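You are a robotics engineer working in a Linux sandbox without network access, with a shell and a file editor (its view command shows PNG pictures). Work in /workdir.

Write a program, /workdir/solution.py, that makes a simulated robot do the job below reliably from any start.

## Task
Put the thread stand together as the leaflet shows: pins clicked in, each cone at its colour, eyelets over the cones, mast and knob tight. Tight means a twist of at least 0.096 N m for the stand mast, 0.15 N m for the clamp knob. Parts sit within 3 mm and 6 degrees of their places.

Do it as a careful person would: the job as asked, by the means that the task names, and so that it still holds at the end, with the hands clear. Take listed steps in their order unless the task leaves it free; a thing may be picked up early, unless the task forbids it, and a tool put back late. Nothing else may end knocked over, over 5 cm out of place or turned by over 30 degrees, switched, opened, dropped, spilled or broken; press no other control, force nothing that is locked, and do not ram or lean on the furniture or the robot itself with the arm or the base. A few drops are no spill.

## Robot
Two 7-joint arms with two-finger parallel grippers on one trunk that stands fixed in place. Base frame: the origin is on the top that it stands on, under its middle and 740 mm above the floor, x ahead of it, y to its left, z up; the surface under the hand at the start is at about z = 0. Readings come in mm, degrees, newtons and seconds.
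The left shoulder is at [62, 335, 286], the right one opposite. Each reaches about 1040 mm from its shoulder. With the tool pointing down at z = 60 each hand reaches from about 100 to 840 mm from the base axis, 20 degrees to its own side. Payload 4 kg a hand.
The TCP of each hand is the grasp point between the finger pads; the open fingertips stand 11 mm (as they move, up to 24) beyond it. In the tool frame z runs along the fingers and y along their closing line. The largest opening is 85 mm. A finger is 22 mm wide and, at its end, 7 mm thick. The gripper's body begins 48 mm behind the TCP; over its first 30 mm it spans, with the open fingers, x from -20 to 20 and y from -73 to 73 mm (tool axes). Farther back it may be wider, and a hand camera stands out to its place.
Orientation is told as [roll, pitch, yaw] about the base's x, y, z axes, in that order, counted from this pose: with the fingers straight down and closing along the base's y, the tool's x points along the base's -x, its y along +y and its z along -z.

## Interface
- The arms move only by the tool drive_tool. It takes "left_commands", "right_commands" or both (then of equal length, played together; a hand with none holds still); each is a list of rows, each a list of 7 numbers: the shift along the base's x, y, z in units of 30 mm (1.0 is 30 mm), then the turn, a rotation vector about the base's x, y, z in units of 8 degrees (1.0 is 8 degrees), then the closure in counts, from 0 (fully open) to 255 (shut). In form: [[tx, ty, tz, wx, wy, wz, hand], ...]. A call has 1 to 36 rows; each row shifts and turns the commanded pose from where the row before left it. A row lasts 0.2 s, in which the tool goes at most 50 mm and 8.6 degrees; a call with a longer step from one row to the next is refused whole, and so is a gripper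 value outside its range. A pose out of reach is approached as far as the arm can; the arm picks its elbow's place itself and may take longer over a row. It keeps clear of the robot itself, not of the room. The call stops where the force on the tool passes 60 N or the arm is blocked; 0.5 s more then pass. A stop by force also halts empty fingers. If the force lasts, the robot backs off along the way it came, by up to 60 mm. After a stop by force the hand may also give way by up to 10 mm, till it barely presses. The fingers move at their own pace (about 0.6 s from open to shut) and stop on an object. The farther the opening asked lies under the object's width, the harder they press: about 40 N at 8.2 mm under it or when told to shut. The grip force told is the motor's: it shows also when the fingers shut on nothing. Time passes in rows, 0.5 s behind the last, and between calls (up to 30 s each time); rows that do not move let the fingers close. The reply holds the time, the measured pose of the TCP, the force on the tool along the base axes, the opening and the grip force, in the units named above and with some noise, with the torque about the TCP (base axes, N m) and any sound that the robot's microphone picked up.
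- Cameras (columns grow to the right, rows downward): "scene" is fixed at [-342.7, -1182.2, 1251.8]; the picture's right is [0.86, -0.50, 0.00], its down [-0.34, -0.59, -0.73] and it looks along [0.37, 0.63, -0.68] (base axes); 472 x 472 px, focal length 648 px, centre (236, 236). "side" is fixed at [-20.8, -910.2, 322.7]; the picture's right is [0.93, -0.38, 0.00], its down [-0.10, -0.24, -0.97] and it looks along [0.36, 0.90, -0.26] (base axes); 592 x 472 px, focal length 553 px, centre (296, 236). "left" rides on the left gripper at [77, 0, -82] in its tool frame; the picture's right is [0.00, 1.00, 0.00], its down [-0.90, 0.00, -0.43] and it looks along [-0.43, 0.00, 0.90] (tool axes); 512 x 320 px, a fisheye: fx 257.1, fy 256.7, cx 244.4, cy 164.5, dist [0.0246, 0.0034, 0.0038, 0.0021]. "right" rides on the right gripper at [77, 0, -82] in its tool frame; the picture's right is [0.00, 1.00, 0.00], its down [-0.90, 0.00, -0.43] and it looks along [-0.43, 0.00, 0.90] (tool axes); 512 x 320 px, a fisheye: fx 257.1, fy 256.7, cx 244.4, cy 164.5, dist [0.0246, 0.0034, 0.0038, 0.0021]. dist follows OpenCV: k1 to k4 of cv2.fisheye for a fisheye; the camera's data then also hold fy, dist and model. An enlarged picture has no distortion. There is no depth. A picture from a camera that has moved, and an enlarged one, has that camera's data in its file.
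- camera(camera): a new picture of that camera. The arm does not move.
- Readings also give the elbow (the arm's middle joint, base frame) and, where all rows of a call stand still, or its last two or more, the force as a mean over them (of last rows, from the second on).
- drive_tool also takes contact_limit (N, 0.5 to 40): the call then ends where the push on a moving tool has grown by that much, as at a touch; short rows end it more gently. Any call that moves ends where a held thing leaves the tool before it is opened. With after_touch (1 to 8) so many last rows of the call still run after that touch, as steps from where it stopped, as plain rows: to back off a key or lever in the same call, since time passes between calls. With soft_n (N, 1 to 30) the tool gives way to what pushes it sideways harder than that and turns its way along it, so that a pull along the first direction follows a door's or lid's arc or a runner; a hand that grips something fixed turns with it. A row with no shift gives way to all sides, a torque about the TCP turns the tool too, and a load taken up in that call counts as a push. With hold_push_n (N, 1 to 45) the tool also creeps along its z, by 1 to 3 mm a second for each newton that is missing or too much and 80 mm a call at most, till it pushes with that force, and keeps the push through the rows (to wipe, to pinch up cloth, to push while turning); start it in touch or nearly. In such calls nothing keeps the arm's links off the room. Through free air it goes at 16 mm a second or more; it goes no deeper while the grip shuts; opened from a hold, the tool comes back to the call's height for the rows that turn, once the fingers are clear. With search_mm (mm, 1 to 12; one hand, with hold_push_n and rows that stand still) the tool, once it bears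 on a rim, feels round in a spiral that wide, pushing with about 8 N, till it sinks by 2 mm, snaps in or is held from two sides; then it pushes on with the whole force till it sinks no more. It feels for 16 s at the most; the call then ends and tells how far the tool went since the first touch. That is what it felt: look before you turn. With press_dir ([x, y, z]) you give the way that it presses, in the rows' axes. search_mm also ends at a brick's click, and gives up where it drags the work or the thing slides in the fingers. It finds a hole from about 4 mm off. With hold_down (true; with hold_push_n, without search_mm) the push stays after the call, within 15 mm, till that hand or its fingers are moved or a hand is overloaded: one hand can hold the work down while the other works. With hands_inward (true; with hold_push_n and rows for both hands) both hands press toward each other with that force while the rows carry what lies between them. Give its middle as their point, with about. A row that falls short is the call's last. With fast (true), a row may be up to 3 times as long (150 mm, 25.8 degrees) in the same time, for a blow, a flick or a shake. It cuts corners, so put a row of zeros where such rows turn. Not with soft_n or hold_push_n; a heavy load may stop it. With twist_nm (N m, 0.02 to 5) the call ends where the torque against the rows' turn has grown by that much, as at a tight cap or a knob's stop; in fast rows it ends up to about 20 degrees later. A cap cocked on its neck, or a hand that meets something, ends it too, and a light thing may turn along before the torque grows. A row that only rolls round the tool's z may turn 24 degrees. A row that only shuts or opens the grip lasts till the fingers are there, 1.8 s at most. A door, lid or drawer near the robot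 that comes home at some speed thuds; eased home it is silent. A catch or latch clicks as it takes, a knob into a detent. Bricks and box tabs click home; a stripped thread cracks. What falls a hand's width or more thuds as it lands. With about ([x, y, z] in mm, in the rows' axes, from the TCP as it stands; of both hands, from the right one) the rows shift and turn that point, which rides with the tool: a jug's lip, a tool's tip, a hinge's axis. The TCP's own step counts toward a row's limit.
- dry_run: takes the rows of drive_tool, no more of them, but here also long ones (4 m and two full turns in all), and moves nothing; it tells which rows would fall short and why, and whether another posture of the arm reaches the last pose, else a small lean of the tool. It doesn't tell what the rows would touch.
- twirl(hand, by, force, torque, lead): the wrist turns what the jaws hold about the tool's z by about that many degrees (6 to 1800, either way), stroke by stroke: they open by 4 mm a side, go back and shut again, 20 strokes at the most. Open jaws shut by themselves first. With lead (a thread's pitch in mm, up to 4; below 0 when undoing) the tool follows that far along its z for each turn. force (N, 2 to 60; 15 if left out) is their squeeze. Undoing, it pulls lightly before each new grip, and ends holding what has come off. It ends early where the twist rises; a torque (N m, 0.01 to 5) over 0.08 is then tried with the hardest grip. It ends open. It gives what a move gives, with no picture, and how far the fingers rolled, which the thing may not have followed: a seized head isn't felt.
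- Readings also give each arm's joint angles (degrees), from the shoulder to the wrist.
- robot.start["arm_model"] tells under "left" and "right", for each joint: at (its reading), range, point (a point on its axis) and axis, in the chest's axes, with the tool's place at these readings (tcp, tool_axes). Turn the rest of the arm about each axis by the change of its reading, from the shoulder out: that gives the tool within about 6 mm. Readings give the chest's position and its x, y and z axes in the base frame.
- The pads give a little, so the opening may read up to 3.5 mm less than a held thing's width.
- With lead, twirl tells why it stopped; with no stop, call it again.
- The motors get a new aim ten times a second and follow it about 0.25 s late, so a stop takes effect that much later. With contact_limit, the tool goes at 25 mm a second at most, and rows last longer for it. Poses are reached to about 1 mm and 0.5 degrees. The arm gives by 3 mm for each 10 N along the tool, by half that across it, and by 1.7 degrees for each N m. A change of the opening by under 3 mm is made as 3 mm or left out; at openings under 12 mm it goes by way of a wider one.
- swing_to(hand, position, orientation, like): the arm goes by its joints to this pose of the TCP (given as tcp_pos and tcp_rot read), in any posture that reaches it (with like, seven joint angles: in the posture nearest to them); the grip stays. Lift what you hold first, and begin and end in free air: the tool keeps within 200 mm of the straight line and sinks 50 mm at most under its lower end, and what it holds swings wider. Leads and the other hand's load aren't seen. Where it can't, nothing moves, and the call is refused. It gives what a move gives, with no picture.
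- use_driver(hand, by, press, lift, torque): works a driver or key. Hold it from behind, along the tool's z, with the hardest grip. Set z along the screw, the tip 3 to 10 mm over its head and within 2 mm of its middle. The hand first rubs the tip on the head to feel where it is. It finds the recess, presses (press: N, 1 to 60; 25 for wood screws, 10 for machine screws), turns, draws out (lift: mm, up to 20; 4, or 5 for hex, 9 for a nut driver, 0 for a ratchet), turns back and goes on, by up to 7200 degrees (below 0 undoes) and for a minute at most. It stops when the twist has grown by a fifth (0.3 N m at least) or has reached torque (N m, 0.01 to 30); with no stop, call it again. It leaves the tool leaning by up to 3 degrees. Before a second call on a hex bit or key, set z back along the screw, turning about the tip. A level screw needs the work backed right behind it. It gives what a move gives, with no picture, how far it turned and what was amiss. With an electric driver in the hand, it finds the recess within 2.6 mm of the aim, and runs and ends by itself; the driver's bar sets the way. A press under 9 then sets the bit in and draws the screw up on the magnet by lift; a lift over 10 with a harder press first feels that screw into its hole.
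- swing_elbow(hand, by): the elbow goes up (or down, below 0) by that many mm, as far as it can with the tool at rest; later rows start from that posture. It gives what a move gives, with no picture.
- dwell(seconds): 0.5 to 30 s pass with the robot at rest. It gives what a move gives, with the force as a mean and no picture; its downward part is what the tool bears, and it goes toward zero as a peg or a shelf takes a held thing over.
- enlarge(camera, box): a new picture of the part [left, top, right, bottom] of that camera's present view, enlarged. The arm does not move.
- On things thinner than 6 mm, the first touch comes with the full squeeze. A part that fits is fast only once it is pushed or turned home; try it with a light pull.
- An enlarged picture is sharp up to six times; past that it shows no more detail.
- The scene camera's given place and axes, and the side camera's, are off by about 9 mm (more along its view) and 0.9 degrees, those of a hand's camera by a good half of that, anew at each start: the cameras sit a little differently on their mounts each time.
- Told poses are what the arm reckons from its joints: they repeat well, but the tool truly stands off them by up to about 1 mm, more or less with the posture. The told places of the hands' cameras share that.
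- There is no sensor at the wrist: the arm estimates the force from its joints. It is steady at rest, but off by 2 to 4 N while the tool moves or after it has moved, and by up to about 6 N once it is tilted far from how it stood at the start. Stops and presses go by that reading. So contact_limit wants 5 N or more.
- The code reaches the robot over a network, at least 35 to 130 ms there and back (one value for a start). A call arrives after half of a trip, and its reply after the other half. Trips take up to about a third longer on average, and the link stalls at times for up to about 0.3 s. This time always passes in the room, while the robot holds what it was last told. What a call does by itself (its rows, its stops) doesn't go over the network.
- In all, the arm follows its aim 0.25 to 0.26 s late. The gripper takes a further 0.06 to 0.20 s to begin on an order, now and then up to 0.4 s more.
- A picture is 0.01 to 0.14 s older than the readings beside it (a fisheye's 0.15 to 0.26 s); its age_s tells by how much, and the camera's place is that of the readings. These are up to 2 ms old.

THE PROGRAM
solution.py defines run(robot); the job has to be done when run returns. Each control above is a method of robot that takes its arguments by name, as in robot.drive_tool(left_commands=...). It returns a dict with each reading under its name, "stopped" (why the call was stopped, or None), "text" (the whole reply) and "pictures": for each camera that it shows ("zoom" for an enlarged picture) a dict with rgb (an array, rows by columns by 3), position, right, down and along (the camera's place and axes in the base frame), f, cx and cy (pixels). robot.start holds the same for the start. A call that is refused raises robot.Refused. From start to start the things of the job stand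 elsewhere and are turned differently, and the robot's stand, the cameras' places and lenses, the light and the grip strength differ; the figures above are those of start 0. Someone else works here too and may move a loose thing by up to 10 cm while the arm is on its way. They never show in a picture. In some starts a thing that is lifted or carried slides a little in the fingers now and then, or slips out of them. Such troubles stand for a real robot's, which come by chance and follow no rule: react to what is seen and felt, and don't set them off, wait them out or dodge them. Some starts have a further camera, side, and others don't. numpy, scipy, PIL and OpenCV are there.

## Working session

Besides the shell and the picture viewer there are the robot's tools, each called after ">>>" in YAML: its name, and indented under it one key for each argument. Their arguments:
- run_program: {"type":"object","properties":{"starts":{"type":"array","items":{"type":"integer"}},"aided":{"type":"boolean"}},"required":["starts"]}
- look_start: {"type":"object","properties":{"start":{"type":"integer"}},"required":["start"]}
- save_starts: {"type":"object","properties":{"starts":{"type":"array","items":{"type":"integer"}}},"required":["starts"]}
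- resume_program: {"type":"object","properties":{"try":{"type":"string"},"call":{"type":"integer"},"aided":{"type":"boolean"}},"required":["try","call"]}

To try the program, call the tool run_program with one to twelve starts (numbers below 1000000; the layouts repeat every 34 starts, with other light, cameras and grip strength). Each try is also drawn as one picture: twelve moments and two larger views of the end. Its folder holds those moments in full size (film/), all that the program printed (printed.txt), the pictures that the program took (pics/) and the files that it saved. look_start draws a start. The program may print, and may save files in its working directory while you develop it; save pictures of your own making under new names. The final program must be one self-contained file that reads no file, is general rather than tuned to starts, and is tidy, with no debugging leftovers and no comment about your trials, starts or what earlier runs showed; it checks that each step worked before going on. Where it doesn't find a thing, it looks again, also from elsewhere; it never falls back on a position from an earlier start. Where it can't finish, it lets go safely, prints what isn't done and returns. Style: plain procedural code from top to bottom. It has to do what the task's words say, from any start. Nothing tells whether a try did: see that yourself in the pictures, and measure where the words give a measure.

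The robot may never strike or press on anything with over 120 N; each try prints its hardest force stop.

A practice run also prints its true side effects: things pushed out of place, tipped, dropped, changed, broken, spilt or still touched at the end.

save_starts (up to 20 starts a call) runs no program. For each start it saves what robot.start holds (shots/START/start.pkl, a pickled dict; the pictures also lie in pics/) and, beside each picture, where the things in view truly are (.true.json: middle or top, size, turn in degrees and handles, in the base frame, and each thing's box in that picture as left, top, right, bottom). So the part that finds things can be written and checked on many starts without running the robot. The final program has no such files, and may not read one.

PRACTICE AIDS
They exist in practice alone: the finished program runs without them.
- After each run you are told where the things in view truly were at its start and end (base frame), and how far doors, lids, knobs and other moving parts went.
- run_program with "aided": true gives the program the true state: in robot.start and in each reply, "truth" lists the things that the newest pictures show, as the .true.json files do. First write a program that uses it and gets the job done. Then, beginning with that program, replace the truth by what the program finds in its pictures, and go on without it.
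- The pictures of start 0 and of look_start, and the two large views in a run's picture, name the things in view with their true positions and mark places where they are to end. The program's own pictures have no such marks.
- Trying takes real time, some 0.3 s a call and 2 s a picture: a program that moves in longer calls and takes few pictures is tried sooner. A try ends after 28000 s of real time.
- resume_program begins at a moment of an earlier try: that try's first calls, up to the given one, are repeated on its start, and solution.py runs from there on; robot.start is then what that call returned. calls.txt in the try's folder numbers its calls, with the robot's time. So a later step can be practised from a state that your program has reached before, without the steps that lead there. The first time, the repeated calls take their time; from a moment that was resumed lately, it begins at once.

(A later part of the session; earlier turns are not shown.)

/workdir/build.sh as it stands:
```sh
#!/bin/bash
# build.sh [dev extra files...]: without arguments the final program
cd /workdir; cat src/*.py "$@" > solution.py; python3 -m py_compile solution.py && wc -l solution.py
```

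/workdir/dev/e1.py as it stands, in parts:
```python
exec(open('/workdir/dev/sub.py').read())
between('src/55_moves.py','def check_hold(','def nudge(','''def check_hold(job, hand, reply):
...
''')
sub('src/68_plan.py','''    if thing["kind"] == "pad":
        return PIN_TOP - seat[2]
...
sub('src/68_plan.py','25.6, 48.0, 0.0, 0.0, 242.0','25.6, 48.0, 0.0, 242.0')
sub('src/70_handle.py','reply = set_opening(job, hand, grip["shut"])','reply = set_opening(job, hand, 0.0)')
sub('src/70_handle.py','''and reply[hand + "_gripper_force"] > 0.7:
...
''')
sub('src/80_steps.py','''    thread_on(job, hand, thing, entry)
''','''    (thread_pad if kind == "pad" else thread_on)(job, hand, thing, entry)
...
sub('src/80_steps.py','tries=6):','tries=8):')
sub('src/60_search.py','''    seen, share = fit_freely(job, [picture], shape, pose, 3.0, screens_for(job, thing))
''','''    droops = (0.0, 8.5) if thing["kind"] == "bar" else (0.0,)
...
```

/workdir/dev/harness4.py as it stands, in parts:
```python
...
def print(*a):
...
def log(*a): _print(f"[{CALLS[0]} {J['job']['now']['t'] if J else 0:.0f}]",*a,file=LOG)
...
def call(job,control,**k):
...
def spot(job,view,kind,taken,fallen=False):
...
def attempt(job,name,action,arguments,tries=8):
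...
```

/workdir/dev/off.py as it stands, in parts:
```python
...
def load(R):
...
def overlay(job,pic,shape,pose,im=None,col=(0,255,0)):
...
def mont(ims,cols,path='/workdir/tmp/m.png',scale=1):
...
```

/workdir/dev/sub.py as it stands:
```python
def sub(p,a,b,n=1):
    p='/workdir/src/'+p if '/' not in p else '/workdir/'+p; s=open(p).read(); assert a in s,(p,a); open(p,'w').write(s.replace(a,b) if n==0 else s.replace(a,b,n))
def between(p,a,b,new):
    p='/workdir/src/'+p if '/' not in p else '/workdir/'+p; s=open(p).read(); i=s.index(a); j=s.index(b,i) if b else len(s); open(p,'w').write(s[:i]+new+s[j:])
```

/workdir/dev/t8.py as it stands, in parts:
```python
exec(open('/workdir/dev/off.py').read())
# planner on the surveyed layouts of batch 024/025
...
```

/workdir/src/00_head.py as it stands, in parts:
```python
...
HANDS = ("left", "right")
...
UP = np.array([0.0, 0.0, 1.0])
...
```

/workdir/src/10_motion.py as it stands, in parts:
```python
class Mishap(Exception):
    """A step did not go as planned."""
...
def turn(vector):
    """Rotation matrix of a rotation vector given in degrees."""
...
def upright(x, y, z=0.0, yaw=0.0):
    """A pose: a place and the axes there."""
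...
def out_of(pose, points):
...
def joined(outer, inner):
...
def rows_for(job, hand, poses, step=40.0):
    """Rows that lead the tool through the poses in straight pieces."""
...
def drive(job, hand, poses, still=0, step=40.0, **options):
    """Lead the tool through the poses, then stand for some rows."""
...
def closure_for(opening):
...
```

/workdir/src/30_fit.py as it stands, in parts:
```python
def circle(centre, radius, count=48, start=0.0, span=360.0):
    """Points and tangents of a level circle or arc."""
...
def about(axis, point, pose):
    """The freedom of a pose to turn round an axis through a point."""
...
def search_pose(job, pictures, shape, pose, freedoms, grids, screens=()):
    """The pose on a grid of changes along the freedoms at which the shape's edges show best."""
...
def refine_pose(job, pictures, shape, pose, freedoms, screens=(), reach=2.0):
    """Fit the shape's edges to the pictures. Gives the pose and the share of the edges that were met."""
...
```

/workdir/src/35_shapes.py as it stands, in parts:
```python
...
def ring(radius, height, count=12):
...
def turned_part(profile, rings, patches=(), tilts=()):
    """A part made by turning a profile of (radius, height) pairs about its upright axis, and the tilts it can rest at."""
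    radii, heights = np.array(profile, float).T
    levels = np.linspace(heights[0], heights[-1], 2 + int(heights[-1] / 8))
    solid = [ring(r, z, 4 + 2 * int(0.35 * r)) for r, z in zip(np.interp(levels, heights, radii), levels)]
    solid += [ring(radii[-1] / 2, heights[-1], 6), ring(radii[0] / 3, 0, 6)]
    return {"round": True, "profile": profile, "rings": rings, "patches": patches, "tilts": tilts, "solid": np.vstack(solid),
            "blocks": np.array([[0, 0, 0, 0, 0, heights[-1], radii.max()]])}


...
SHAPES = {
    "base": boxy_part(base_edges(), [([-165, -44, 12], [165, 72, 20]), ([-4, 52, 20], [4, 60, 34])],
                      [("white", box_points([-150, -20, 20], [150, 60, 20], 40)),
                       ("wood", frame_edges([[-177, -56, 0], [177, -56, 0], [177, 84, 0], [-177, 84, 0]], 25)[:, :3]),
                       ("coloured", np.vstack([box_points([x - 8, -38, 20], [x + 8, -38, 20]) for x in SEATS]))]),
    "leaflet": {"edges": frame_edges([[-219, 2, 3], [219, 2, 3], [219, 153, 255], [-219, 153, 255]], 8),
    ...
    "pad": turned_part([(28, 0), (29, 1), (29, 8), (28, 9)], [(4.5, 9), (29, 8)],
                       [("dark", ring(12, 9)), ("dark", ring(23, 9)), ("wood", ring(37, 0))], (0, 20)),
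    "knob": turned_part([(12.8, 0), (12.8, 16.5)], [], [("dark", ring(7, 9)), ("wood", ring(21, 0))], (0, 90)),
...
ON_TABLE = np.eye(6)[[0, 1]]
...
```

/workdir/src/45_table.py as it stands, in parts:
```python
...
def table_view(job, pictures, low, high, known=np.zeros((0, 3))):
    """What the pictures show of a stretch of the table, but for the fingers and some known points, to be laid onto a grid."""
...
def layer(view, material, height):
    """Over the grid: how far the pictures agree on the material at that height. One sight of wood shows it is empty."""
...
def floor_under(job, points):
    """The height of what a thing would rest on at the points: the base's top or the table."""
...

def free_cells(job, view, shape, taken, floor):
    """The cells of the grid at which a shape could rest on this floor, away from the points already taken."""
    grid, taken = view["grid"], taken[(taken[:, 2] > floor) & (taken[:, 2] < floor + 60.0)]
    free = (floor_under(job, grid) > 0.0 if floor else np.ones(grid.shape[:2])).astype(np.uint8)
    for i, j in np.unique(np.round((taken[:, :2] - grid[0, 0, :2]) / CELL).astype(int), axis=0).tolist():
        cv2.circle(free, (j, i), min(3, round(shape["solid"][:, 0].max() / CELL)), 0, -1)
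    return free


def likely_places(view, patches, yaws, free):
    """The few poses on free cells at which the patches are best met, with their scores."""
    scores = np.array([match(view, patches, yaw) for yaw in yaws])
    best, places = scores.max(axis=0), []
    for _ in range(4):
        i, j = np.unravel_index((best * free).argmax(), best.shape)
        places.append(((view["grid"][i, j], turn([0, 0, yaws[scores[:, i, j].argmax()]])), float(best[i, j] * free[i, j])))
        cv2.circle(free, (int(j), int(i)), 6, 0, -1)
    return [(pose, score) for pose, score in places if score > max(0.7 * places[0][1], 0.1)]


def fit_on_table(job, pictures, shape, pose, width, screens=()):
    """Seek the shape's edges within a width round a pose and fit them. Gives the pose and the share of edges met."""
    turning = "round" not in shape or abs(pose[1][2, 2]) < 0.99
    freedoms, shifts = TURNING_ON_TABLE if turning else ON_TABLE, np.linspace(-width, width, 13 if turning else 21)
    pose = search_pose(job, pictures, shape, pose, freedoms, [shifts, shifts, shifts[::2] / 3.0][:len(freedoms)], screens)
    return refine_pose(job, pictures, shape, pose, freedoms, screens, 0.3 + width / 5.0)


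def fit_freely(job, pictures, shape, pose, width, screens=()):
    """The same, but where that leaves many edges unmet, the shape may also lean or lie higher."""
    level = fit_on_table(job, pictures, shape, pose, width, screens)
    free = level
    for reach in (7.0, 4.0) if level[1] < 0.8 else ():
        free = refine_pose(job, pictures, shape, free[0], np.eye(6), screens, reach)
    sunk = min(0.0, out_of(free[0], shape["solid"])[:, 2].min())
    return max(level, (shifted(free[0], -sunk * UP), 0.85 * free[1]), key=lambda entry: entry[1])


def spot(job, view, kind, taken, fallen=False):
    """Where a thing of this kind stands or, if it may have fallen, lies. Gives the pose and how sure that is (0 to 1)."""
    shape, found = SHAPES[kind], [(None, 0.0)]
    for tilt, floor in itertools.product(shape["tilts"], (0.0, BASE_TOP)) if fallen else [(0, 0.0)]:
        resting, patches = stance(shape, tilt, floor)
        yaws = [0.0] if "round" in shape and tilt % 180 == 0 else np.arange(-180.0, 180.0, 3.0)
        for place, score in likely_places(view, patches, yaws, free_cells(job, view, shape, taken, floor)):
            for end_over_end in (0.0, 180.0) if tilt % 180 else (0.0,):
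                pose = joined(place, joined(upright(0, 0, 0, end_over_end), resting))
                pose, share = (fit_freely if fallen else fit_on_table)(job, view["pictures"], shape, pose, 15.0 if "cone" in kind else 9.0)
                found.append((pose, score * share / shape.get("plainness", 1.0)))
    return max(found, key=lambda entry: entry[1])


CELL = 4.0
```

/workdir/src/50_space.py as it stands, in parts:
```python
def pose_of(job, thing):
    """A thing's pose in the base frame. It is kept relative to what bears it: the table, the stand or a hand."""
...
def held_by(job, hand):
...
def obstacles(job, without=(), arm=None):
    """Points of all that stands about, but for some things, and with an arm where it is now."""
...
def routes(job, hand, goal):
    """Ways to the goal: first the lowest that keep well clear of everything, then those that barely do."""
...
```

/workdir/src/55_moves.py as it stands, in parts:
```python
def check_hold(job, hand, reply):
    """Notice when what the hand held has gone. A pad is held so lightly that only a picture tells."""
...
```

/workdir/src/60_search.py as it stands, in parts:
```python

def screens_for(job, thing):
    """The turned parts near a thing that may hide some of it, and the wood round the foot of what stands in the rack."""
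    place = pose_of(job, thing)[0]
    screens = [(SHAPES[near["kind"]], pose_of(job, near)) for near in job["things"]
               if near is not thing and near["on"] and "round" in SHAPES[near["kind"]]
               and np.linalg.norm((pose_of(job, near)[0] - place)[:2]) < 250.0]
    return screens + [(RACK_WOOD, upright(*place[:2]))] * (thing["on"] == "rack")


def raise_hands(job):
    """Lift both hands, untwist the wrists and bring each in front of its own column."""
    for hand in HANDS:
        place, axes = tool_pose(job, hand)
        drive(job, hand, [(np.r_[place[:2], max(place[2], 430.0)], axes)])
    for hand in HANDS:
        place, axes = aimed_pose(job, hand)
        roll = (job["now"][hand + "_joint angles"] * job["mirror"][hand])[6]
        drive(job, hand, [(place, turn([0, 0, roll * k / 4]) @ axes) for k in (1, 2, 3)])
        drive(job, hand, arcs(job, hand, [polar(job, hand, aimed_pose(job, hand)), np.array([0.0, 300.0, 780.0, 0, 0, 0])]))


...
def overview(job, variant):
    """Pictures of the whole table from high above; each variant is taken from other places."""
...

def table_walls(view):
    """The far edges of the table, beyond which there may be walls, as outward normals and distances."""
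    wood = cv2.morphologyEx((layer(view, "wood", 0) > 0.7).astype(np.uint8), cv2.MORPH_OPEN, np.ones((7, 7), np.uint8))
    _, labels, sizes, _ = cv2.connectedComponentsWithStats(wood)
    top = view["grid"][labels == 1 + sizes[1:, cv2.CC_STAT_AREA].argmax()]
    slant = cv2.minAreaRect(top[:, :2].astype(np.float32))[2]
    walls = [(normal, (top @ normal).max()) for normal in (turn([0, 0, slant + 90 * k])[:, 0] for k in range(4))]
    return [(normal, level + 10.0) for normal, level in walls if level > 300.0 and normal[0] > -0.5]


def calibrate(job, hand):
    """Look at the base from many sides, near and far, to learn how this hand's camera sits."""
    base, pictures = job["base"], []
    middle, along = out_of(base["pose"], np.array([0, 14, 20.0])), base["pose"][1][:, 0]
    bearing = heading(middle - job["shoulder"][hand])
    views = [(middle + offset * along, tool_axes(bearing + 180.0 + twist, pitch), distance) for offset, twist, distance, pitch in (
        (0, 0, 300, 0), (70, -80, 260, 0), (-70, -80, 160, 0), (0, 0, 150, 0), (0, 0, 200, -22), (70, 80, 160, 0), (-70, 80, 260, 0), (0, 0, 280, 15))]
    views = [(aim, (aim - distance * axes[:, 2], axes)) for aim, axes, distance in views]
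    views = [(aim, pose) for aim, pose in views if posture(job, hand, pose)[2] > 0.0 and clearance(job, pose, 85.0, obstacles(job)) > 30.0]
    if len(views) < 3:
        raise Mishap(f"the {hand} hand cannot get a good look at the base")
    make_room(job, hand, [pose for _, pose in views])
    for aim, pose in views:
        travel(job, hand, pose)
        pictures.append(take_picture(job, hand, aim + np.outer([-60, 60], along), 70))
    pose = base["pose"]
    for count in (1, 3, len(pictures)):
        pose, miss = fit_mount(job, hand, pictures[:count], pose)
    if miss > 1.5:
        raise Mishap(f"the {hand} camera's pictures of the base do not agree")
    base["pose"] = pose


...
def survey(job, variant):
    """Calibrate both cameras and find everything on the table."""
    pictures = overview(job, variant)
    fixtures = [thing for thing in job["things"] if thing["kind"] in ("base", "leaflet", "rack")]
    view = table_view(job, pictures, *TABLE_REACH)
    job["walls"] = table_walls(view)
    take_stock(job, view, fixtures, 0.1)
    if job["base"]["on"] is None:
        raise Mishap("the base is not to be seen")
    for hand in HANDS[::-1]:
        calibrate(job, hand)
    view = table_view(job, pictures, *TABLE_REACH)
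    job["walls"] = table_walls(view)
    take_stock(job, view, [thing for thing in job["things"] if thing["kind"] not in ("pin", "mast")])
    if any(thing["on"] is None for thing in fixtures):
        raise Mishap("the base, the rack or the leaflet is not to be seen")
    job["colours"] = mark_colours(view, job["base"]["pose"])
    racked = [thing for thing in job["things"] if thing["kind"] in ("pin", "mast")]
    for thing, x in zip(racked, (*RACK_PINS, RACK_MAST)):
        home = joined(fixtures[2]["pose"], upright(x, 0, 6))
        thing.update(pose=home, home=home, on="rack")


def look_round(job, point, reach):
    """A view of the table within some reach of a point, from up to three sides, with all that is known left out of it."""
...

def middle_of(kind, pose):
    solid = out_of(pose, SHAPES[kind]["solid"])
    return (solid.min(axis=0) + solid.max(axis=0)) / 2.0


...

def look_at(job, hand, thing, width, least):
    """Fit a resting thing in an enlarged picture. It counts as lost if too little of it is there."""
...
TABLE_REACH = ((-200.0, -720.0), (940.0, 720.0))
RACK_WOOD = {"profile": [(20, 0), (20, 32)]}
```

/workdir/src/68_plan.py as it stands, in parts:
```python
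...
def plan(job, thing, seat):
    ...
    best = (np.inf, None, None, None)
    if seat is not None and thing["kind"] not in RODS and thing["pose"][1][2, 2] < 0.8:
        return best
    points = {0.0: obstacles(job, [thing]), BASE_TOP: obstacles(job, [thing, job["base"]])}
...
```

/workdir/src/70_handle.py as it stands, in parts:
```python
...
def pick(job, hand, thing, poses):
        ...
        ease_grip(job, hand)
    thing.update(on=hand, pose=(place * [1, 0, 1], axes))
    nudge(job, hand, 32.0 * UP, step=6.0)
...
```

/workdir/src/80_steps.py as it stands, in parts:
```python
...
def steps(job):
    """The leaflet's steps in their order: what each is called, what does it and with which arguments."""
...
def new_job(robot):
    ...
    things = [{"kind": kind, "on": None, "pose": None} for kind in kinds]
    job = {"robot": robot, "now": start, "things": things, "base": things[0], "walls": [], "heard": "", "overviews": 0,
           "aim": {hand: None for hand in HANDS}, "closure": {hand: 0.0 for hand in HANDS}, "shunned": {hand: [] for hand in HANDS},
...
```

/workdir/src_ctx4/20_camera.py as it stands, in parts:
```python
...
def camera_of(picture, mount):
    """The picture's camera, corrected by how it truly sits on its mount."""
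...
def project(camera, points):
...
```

```bash
cd /workdir
for r in 027_start6 027_start23 027_start22 027_start8 027_start10 027_start30 027_start1; do echo == $r; W=110 dev/L $r | awk '/FIND AGAIN/{n++} n>0' | grep -E "SPOTF|found" | sed -E 's/ cpu.*//; s/SPOTF pad \(array//' | tail -n +1 | tr '\n' ' ' | cut -c1-420; echo; done
```

```text
== 027_start6
[321 484] ([351.2, 109.3, 9.8]), 147, 20) 0.06 [353 522] ([-149.8, -431.2, 9.8]), -162, 20) 0.39 [362 547] ([-275.7, -425.3, 11.8]), 171, 24) 0.36 [365 560] ([-84.1, 485.4, 14.9]), -174, 31) 0.31 [371 580] ([-179. , 507.4, 15.6]), -169, 33) 0.28 [405 621] ([-113.2, -534.4, 9.8]), -143, 20) 0.33 [415 659] ([-266.7, -608.4, 9.8]), 178, 20) 0.41 [417 663] ([-117.1, -584.7, 9.8]), 5, 20) 0.36 [417 663] PRINT the pad at t

== 027_start23
[308 463] ([282.6, -113.8, 11.4]), 158, 15) 0.04 [340 501] ([-138.3, -268. , 9.8]), -179, 20) 0.29 [349 527] ([-270.2, -389.8, 9.8]), 164, 20) 0.29 [349 527] ([-124.5, -186.9, 9.8]), -165, 20) 0.29 [355 547] ([-207.7, -282.9, 9.8]), -113, 20) 0.33 [394 599] ([-99.2, 215. , 13.5]), 141, 28) 0.20 [394 599] PRINT the pad at the green mark: the pad is not to be found [422 641] ([-156.9, -393.5, 9.8]), 176, 20) 0.44 [428 

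== 027_start22
[330 500] ([227.9, 129.3, 14.5]), -179, 30) 0.81 [341 521] ([227.9, 129.7, 14.2]), -149, 30) 0.68 [341 521] found table [227.9 129.7 14.2] 30 [427 658] ([179.6, 40.3, 0. ]), 0, 0) 0.96 [427 658] found table [179.6 40.3 0. ] 0 [498 764] ([350.2, -63.9, 9.8]), -24, 20) 0.05 [532 808] ([-56. , 256.4, 9.8]), -177, 20) 0.27 [550 853] ([-82.7, 231.2, 9.8]), -93, 20) 0.20 [550 853] ([-121.5, -509.7, 9.8]), -160, 20) 0.25 [5

== 027_start8
[297 439] ([315.8, -267.3, 0. ]), 0, 0) 1.00 [297 439] found table [315.8 -267.3 0. ] 0 [342 511] ([365.1, 8.2, 27.3]), -113, 15) 0.75 [351 530] ([364.9, 8.2, 26.7]), -120, 15) 0.78 [351 530] found table [364.9 8.2 26.7] 15 [392 594] ([271.7, 32.4, 16.7]), 141, 35) 0.75 [401 611] ([271.5, 32.3, 16.8]), -169, 35) 0.69 [401 611] found table [271.5 32.3 16.8] 35 [448 678] ([261.2, -14.3, 0. ]), 0, 0) 0.12 [485 726] ([-6

== 027_start10
[273 441] ([334.4, 74.3, 0. ]), 0, 0) 0.94 [273 441] found table [334.4 74.3 0. ] 0 [321 514] ([254.1, -18. , 18.1]), 161, 38) 0.66 [333 535] ([254.2, -18. , 17.7]), 132, 38) 0.73 [333 535] found table [254.2 -18. 17.7] 38 [351 580] ([303.2, -462.3, 0. ]), 0, 0) 0.93 [351 580] found table [303.2 -462.3 0. ] 0 [399 654] ([262.9, -71.4, 9.8]), -150, 20) 0.07 [430 694] ([148.6, -439. , 0. ]), 0, 0) 0.91 [445 729] ([147.

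== 027_start30
[270 420] ([340.1, 41.7, 17.1]), 99, 36) 0.70 [281 441] ([339.5, 41.9, 16.1]), 120, 33) 0.44 [310 473] ([372.1, -374.5, 0. ]), 0, 0) 0.99 [320 498] ([372.3, -374.3, 0. ]), 0, 0) 1.01 [320 498] found table [372.3 -374.3 0. ] 0 [357 554] ([340. , 41.9, 16.9]), 85, 36) 0.69 [374 584] ([339.4, 42.1, 16.9]), 88, 36) 0.67 [374 584] found table [339.4 42.1 16.9] 36 [397 621] ([303.6, -520.8, 0. ]), 0, 0) 0.95 [397 621] foun

== 027_start1
[282 441] ([363.3, 193.3, 9.8]), -169, 20) 0.09 [314 480] ([-108.7, 517. , 9.8]), -135, 20) 0.20 [358 544] ([-111.3, 190.6, 9.8]), -163, 20) 0.28 [364 563] ([-128.1, 300.2, 9.8]), -92, 20) 0.28 [370 576] ([-105.9, 287.1, 18.7]), 153, 22) 0.17 [370 576] ([-121. , 151.1, 9.8]), 108, 20) 0.27 [370 576] PRINT the pad at the red mark: the pad is not to be found [376 593] ([-110.4, 287.7, 11.3]), 142, 23) 0.28 [379 596] ([
```

```bash
cd /workdir && cat > dev/v1.py <<'E'
exec(open('/workdir/dev/off.py').read())
ims=[]
for a in sys.argv[1:]:
    D=pickle.load(open(f'/workdir/runs/{a}.pkl','rb')); p=D['P'][0]; im=cv2.resize(p['rgb'],(390,390),interpolation=cv2.INTER_AREA); cv2.putText(im,a[4:],(3,14),0,.5,(255,255,0)); ims.append(im)
mont(ims,4)
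E
python3 dev/v1.py 027_start6/view321 027_start23/view308 027_start22/view498 027_start8/view448 027_start10/view399 027_start1/view282 027_start30/view281 027_start8/view351
```

```text
(no output)
```

View /workdir/tmp/m.png

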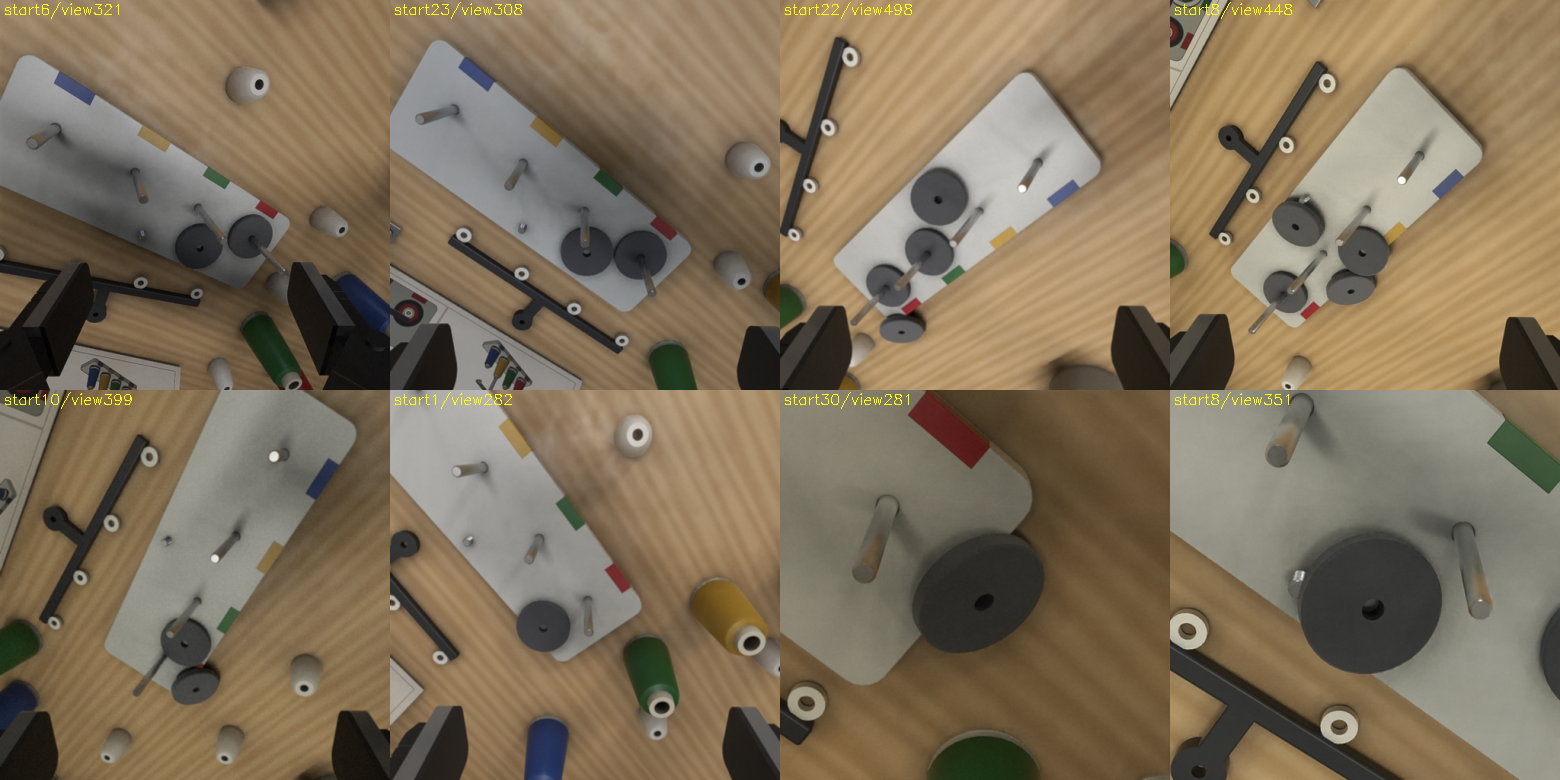

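```bash
cd /workdir && cat > dev/e2.py <<'E'
exec(open('/workdir/dev/sub.py').read())
sub('src/35_shapes.py','ring(radii[0] / 3, 0, 6)]','ring(radii[0] / 3, 0, 6), heights[-1] * UP]')
sub('src/35_shapes.py','("wood", ring(37, 0))], (0, 20)),','("wood", ring(37, 0))], (0, 20, 38, 75)),')
between('src/45_table.py','def free_cells(','def likely_places(','''def free_cells(job, view, shape, taken, floor):
    """The cells of the grid at which a shape could rest on this floor, within the table's edges and away from points already taken."""
    grid, taken = view["grid"], taken[(taken[:, 2] > floor + 2.0) & (taken[:, 2] < floor + 60.0)]
    free = np.all([floor_under(job, grid) >= floor, *(grid @ normal < level - 15.0 for normal, level in job["edges"])], axis=0).astype(np.uint8)
    for i, j in np.unique(np.round((taken[:, :2] - grid[0, 0, :2]) / CELL).astype(int), axis=0).tolist():
        cv2.circle(free, (j, i), min(3, round(shape["solid"][:, 0].max() / CELL)), 0, -1)
    return free


''')
between('src/45_table.py','def fit_on_table(','def fit_freely(','''def middle_of(shape, pose):
    solid = out_of(pose, shape["solid"])
    return (solid.min(axis=0) + solid.max(axis=0)) / 2.0


def fit_on_table(job, pictures, shape, pose, width, screens=()):
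    """Seek the shape's edges within a width round a pose and fit them. Gives the pose and the share of edges met."""
    freedoms, grids = ON_TABLE, [np.linspace(-width, width, 21)] * 2
    if "round" not in shape or abs(pose[1][2, 2]) < 0.99:
        swing = math.degrees(width / max(np.ptp(shape["solid"], axis=0).max() / 2.0, 30.0))
        freedoms = np.vstack([ON_TABLE, about(UP, middle_of(shape, pose), pose)])
        grids = [np.linspace(-width, width, 13)] * 2 + [np.linspace(-swing, swing, 9)]
    pose = search_pose(job, pictures, shape, pose, freedoms, grids, screens)
    return refine_pose(job, pictures, shape, pose, freedoms, screens, 0.3 + width / 5.0)


''')
between('src/60_search.py','def table_walls(','def calibrate(','''def find_edges(job, view):
    """Note the table's edges as outward normals and distances. Beyond the far ones there may be walls."""
    wood = cv2.morphologyEx((layer(view, "wood", 0) > 0.7).astype(np.uint8), cv2.MORPH_OPEN, np.ones((7, 7), np.uint8))
    _, labels, sizes, _ = cv2.connectedComponentsWithStats(wood)
    top = view["grid"][labels == 1 + sizes[1:, cv2.CC_STAT_AREA].argmax()]
    slant = cv2.minAreaRect(top[:, :2].astype(np.float32))[2]
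    job["edges"] = [(normal, (top @ normal).max()) for normal in (turn([0, 0, slant + 90 * k])[:, 0] for k in range(4))]
    job["walls"] = [(normal, level + 10.0) for normal, level in job["edges"] if level > 300.0 and normal[0] > -0.5]


''')
sub('src/60_search.py','job["walls"] = table_walls(view)','find_edges(job, view)',0)
between('src/60_search.py','def middle_of(','def look_at(','''def seen_in_place(job, thing, pictures, seat):
    """Whether a missing thing is in its hole of the rack or at its seat after all. If so, it counts as being there."""
    guesses = [(thing["home"], "rack")] if "home" in thing else []
    guesses += [] if seat is None else [(joined(job["base"]["pose"], upright(*seat)), "stand")]
    for pose, on in guesses:
        found, share = fit_freely(job, pictures, SHAPES[thing["kind"]], pose, 4.0, screens_for(job, dict(thing, pose=pose, on=on)))
        if share > 0.55 and np.linalg.norm(found[0] - pose[0]) < 8.0:
            thing.update(pose=pose if on == "rack" else upright(*seat), on=on)
            return True
    return False


def seek_near(job, thing, point, seat=None):
    """Seek a thing round a point, and again more closely where it seems to lie. Gives its pose there and how sure that is.

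    A place at which it was found before, but could not be taken, counts for less."""
    kind, shape, found = thing["kind"], SHAPES[thing["kind"]], (None, 0.0)
    for reach in np.array([150.0, 50.0]) + np.ptp(shape["solid"], axis=0).max() / 2.0:
        view = look_round(job, point, reach)
        if view is None or seen_in_place(job, thing, view["pictures"], seat):
            break
        rivals = [spot(job, view, kind, obstacles(job), kind != "base")]
        if found[0]:
            pose, share = fit_freely(job, view["pictures"], shape, found[0], 5.0)
            rivals.append((pose, min(found[1], share)))
        found = max(rivals, key=lambda entry: entry[1])
        if found[1] < 0.15:
            break
        point = middle_of(shape, found[0])
        if found[1] > 0.85 and found[0][1][2, 2] > 0.999:
            break
    return found[0], found[1] * 0.75 ** sum(np.linalg.norm(point - place) < 15.0 for place in thing.get("finds", []))


def find_again(job, thing, seat=None):
    """Seek a thing that is not where it was: round its last place first, then all over the table from new places."""
    shape, fallen = SHAPES[thing["kind"]], thing["pose"] is not None and thing["kind"] != "base"
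    finds = [(None, 0.0) if thing["pose"] is None else seek_near(job, thing, middle_of(shape, thing["pose"]), seat)]
    for _ in range(2):
        if thing["on"] or max(sure for _, sure in finds) > 0.45:
            break
        job["overviews"] += 1
        view = table_view(job, overview(job, job["overviews"]), *TABLE_REACH, obstacles(job, [job["base"]]))
        taken = np.vstack([obstacles(job)] + [out_of(pose, shape["solid"]) for pose, sure in finds if sure > 0.15])
        for _ in range(2):
            pose, sure = spot(job, view, thing["kind"], taken, fallen)
            if sure < 0.2 or thing["on"] or finds[-1][1] > 0.45:
                break
            finds.append(seek_near(job, thing, middle_of(shape, pose)))
            taken = np.vstack([taken, out_of(pose, shape["solid"])])
    if thing["on"]:
        return
    pose, sure = max(finds, key=lambda entry: entry[1])
    if sure < 0.15:
        raise Mishap(f"the {thing['kind']} is not to be found")
    thing.update(pose=pose, on="table", finds=thing.get("finds", []) + [middle_of(shape, pose)])


''')
between('src/60_search.py','def screens_for(','def raise_hands(','''def screens_for(job, thing):
    """The turned parts near a thing that may hide some of it, and the wood round the foot of what stands in the rack."""
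    place = pose_of(job, thing)[0]
    screens = [(SHAPES[near["kind"]], pose_of(job, near)) for near in job["things"]
               if near is not thing and near["on"] and "round" in SHAPES[near["kind"]]
               and np.linalg.norm((pose_of(job, near)[0] - place)[:2]) < 250.0]
    return screens + [(RACK_WOOD, upright(*place[:2]))] * (thing["on"] == "rack")


''')
sub('src/60_search.py','screens_for(job, dict(thing, pose=pose, on=on))','screens_for(job, {"pose": pose, "on": "rack" if on == "rack" else None})')
sub('src/70_handle.py','thing.update(on=hand, pose=(place * [1, 0, 1], axes))','thing.update(on=hand, pose=(place * [1, 0, 1], axes), finds=[])')
sub('src/68_plan.py','thing["pose"][1][2, 2] < 0.8:\n        return best','thing["pose"][1][2, 2] < 0.97:\n        return best')
sub('src/80_steps.py','"walls": [],','"edges": [], "walls": [],')
E
python3 dev/e2.py; grep -n "middle_of" src/*.py | cut -c1-120
cat > dev/v2.py <<'E'
exec(open('/workdir/dev/off.py').read())
ims=[]
for a in sys.argv[1:]:
    f,kind=a.split(':'); D=pickle.load(open(f'/workdir/runs/{f}.pkl','rb')); job=dict(mount=D['mount'],things=D['things'],shoulder=D['shoulder'],base=D['things'][0],edges=[]); t0=time.time()
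    v=table_view(job,D['P'],D['low'],D['high'],D['known']); pose,sure=spot(job,v,kind,obstacles(job),True)
    print(a,pose[0].round(),'tilt %.0f sure %.2f %.0fs'%(np.degrees(np.arccos(np.clip(pose[1][2,2],-1,1))),sure,time.time()-t0))
    p=D['P'][0]; c=project(camera_of(p,job['mount'][p['hand']]),middle_of(SHAPES[kind],pose)); k=int(p['f']*.4)
    ims.append(cv2.resize(cv2.getRectSubPix(overlay(job,p,SHAPES[kind],pose),(k,k),tuple(map(float,c))),(260,260),interpolation=cv2.INTER_AREA))
mont(ims,5)
E
python3 dev/v2.py 027_start6/view321:pad 027_start23/view308:pad 027_start22/view498:pad 027_start8/view448:pad 027_start10/view399:pad 027_start1/view282:pad 027_start30/view281:pad 027_start8/view351:pad 032_start1/view229:pin 032_start1/view241:pin
```

```text
src/45_table.py:127:def middle_of(shape, pose):
src/45_table.py:137:        freedoms = np.vstack([ON_TABLE, about(UP, middle_of(shape, pose), pose)])
src/60_search.py:173:        point = middle_of(shape, found[0])
src/60_search.py:182:    finds = [(None, 0.0) if thing["pose"] is None else seek_near(job, thing, middle_of(shape, thing
src/60_search.py:193:            finds.append(seek_near(job, thing, middle_of(shape, pose)))
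src/60_search.py:200:    thing.update(pose=pose, on="table", finds=thing.get("finds", []) + [middle_of(shape, pose)])
027_start6/view321:pad [313.  97.  20.] tilt 0 sure 0.79 7s
027_start23/view308:pad [366.  65.  20.] tilt 0 sure 0.81 8s
027_start22/view498:pad [313. -57.  28.] tilt 17 sure 0.65 8s
027_start8/view448:pad [291. -22.  20.] tilt 0 sure 0.74 5s
027_start10/view399:pad [295. -62.  20.] tilt 0 sure 0.78 7s
027_start1/view282:pad [333. 185.  20.] tilt 0 sure 0.85 4s
027_start30/view281:pad [339.  42.  17.] tilt 35 sure 0.72 4s
027_start8/view351:pad [365.   8.  27.] tilt 15 sure 0.75 6s
032_start1/view229:pin [ 331. -126.   27.] tilt 96 sure 0.39 7s
032_start1/view241:pin [275. -54.  23.] tilt 90 sure 0.38 8s
```

View /workdir/tmp/m.png

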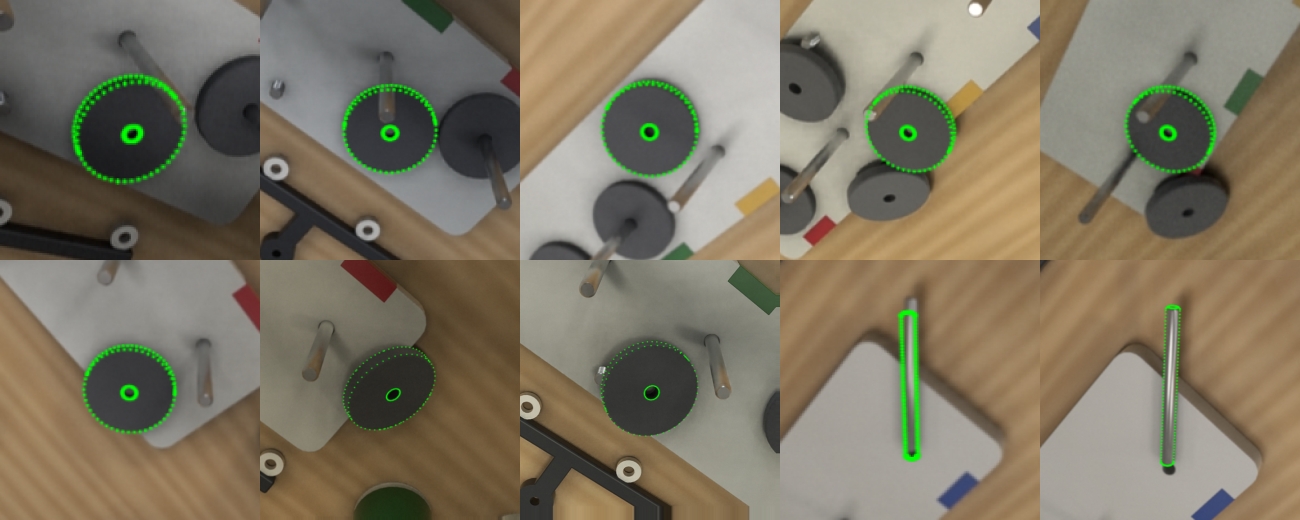

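```bash
cd /workdir && cat > dev/e3.py <<'E'
exec(open('/workdir/dev/sub.py').read())
sub('src/45_table.py','def free_cells(job, view, shape, taken, floor):','def free_cells(job, view, shape, taken, floor, margin):')
sub('src/45_table.py','level - 15.0 for','level - margin for')
sub('src/45_table.py','free_cells(job, view, shape, taken, floor)):','free_cells(job, view, shape, taken, floor, 22.0 if fallen else -30.0)):')
E
python3 dev/e3.py; cat > dev/x8.py <<'E'


RNG=[None]; DROP={'pin':.3,'pad':.2,'insert':.3,'cone':.3,'mast':.6,'bar':.7,'knob':.7}; _travel=travel; _bring2=bring_over; WANT=[False]
def bring_over(job,hand,thing,seat):
    WANT[0]=not thing.get('dropped') and RNG[0].random()<DROP[thing['kind'].split()[-1]]; thing['dropped']=True
    return _bring2(job,hand,thing,seat)
def travel(job,hand,goal):
    t=held_by(job,hand)
    if t and WANT[0]:
        WANT[0]=False; job['aim'][hand]=None; poses=next(routes(job,hand,goal),None)
        if poses:
            n=int(len(poses)*RNG[0].uniform(0,1.)); keep=job['closure'][hand]; rows=rows_for(job,hand,poses[:n+4])[:30]; rows=[list(r) for r in rows]+[[0.]*6+[keep] for _ in range(5)]
            for r in rows[min(n,29):]: r[6]=closure_for(job['now'][hand+'_opening']+14)
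            call(job,'drive_tool',**{hand+'_commands':rows}); job['aim'][hand]=None
            drive(job,hand,[],still=2) if False else None
            job['closure'][hand]=closure_for(job['now'][hand+'_opening']+14); drive(job,hand,[],still=3); job['closure'][hand]=keep
            log('DROP',t['kind'],pose_of(job,t)[0]); check_hold(job,hand,drive(job,hand,[],still=4))
    return _travel(job,hand,goal)
def dev_run(robot):
    RNG[0]=np.random.default_rng(int(abs(robot.start['left_tcp_pos'][0])*10)+SEED)
    job=new_job(robot); raise_hands(job); any(attempt(job,'look',survey,[v],1) for v in range(3)); bad=[]
    for w in steps(job):
        x=w[2][-1][0]
        if x in bad: continue
        if not attempt(job,*w):
            MISH.insert(0,'FAILED '+w[0]); log('FAILED',w[0]); bad.append(x)
            for h in HANDS: attempt(job,'clear',park,[h],2)
    for h in HANDS: attempt(job,'clear',park,[h],3)
    MISH[:]=[m for m in MISH if m.startswith('FAILED')]
SEED=0
E
./build.sh dev/harness4.py dev/x8.py
```

```text
1945 solution.py
```

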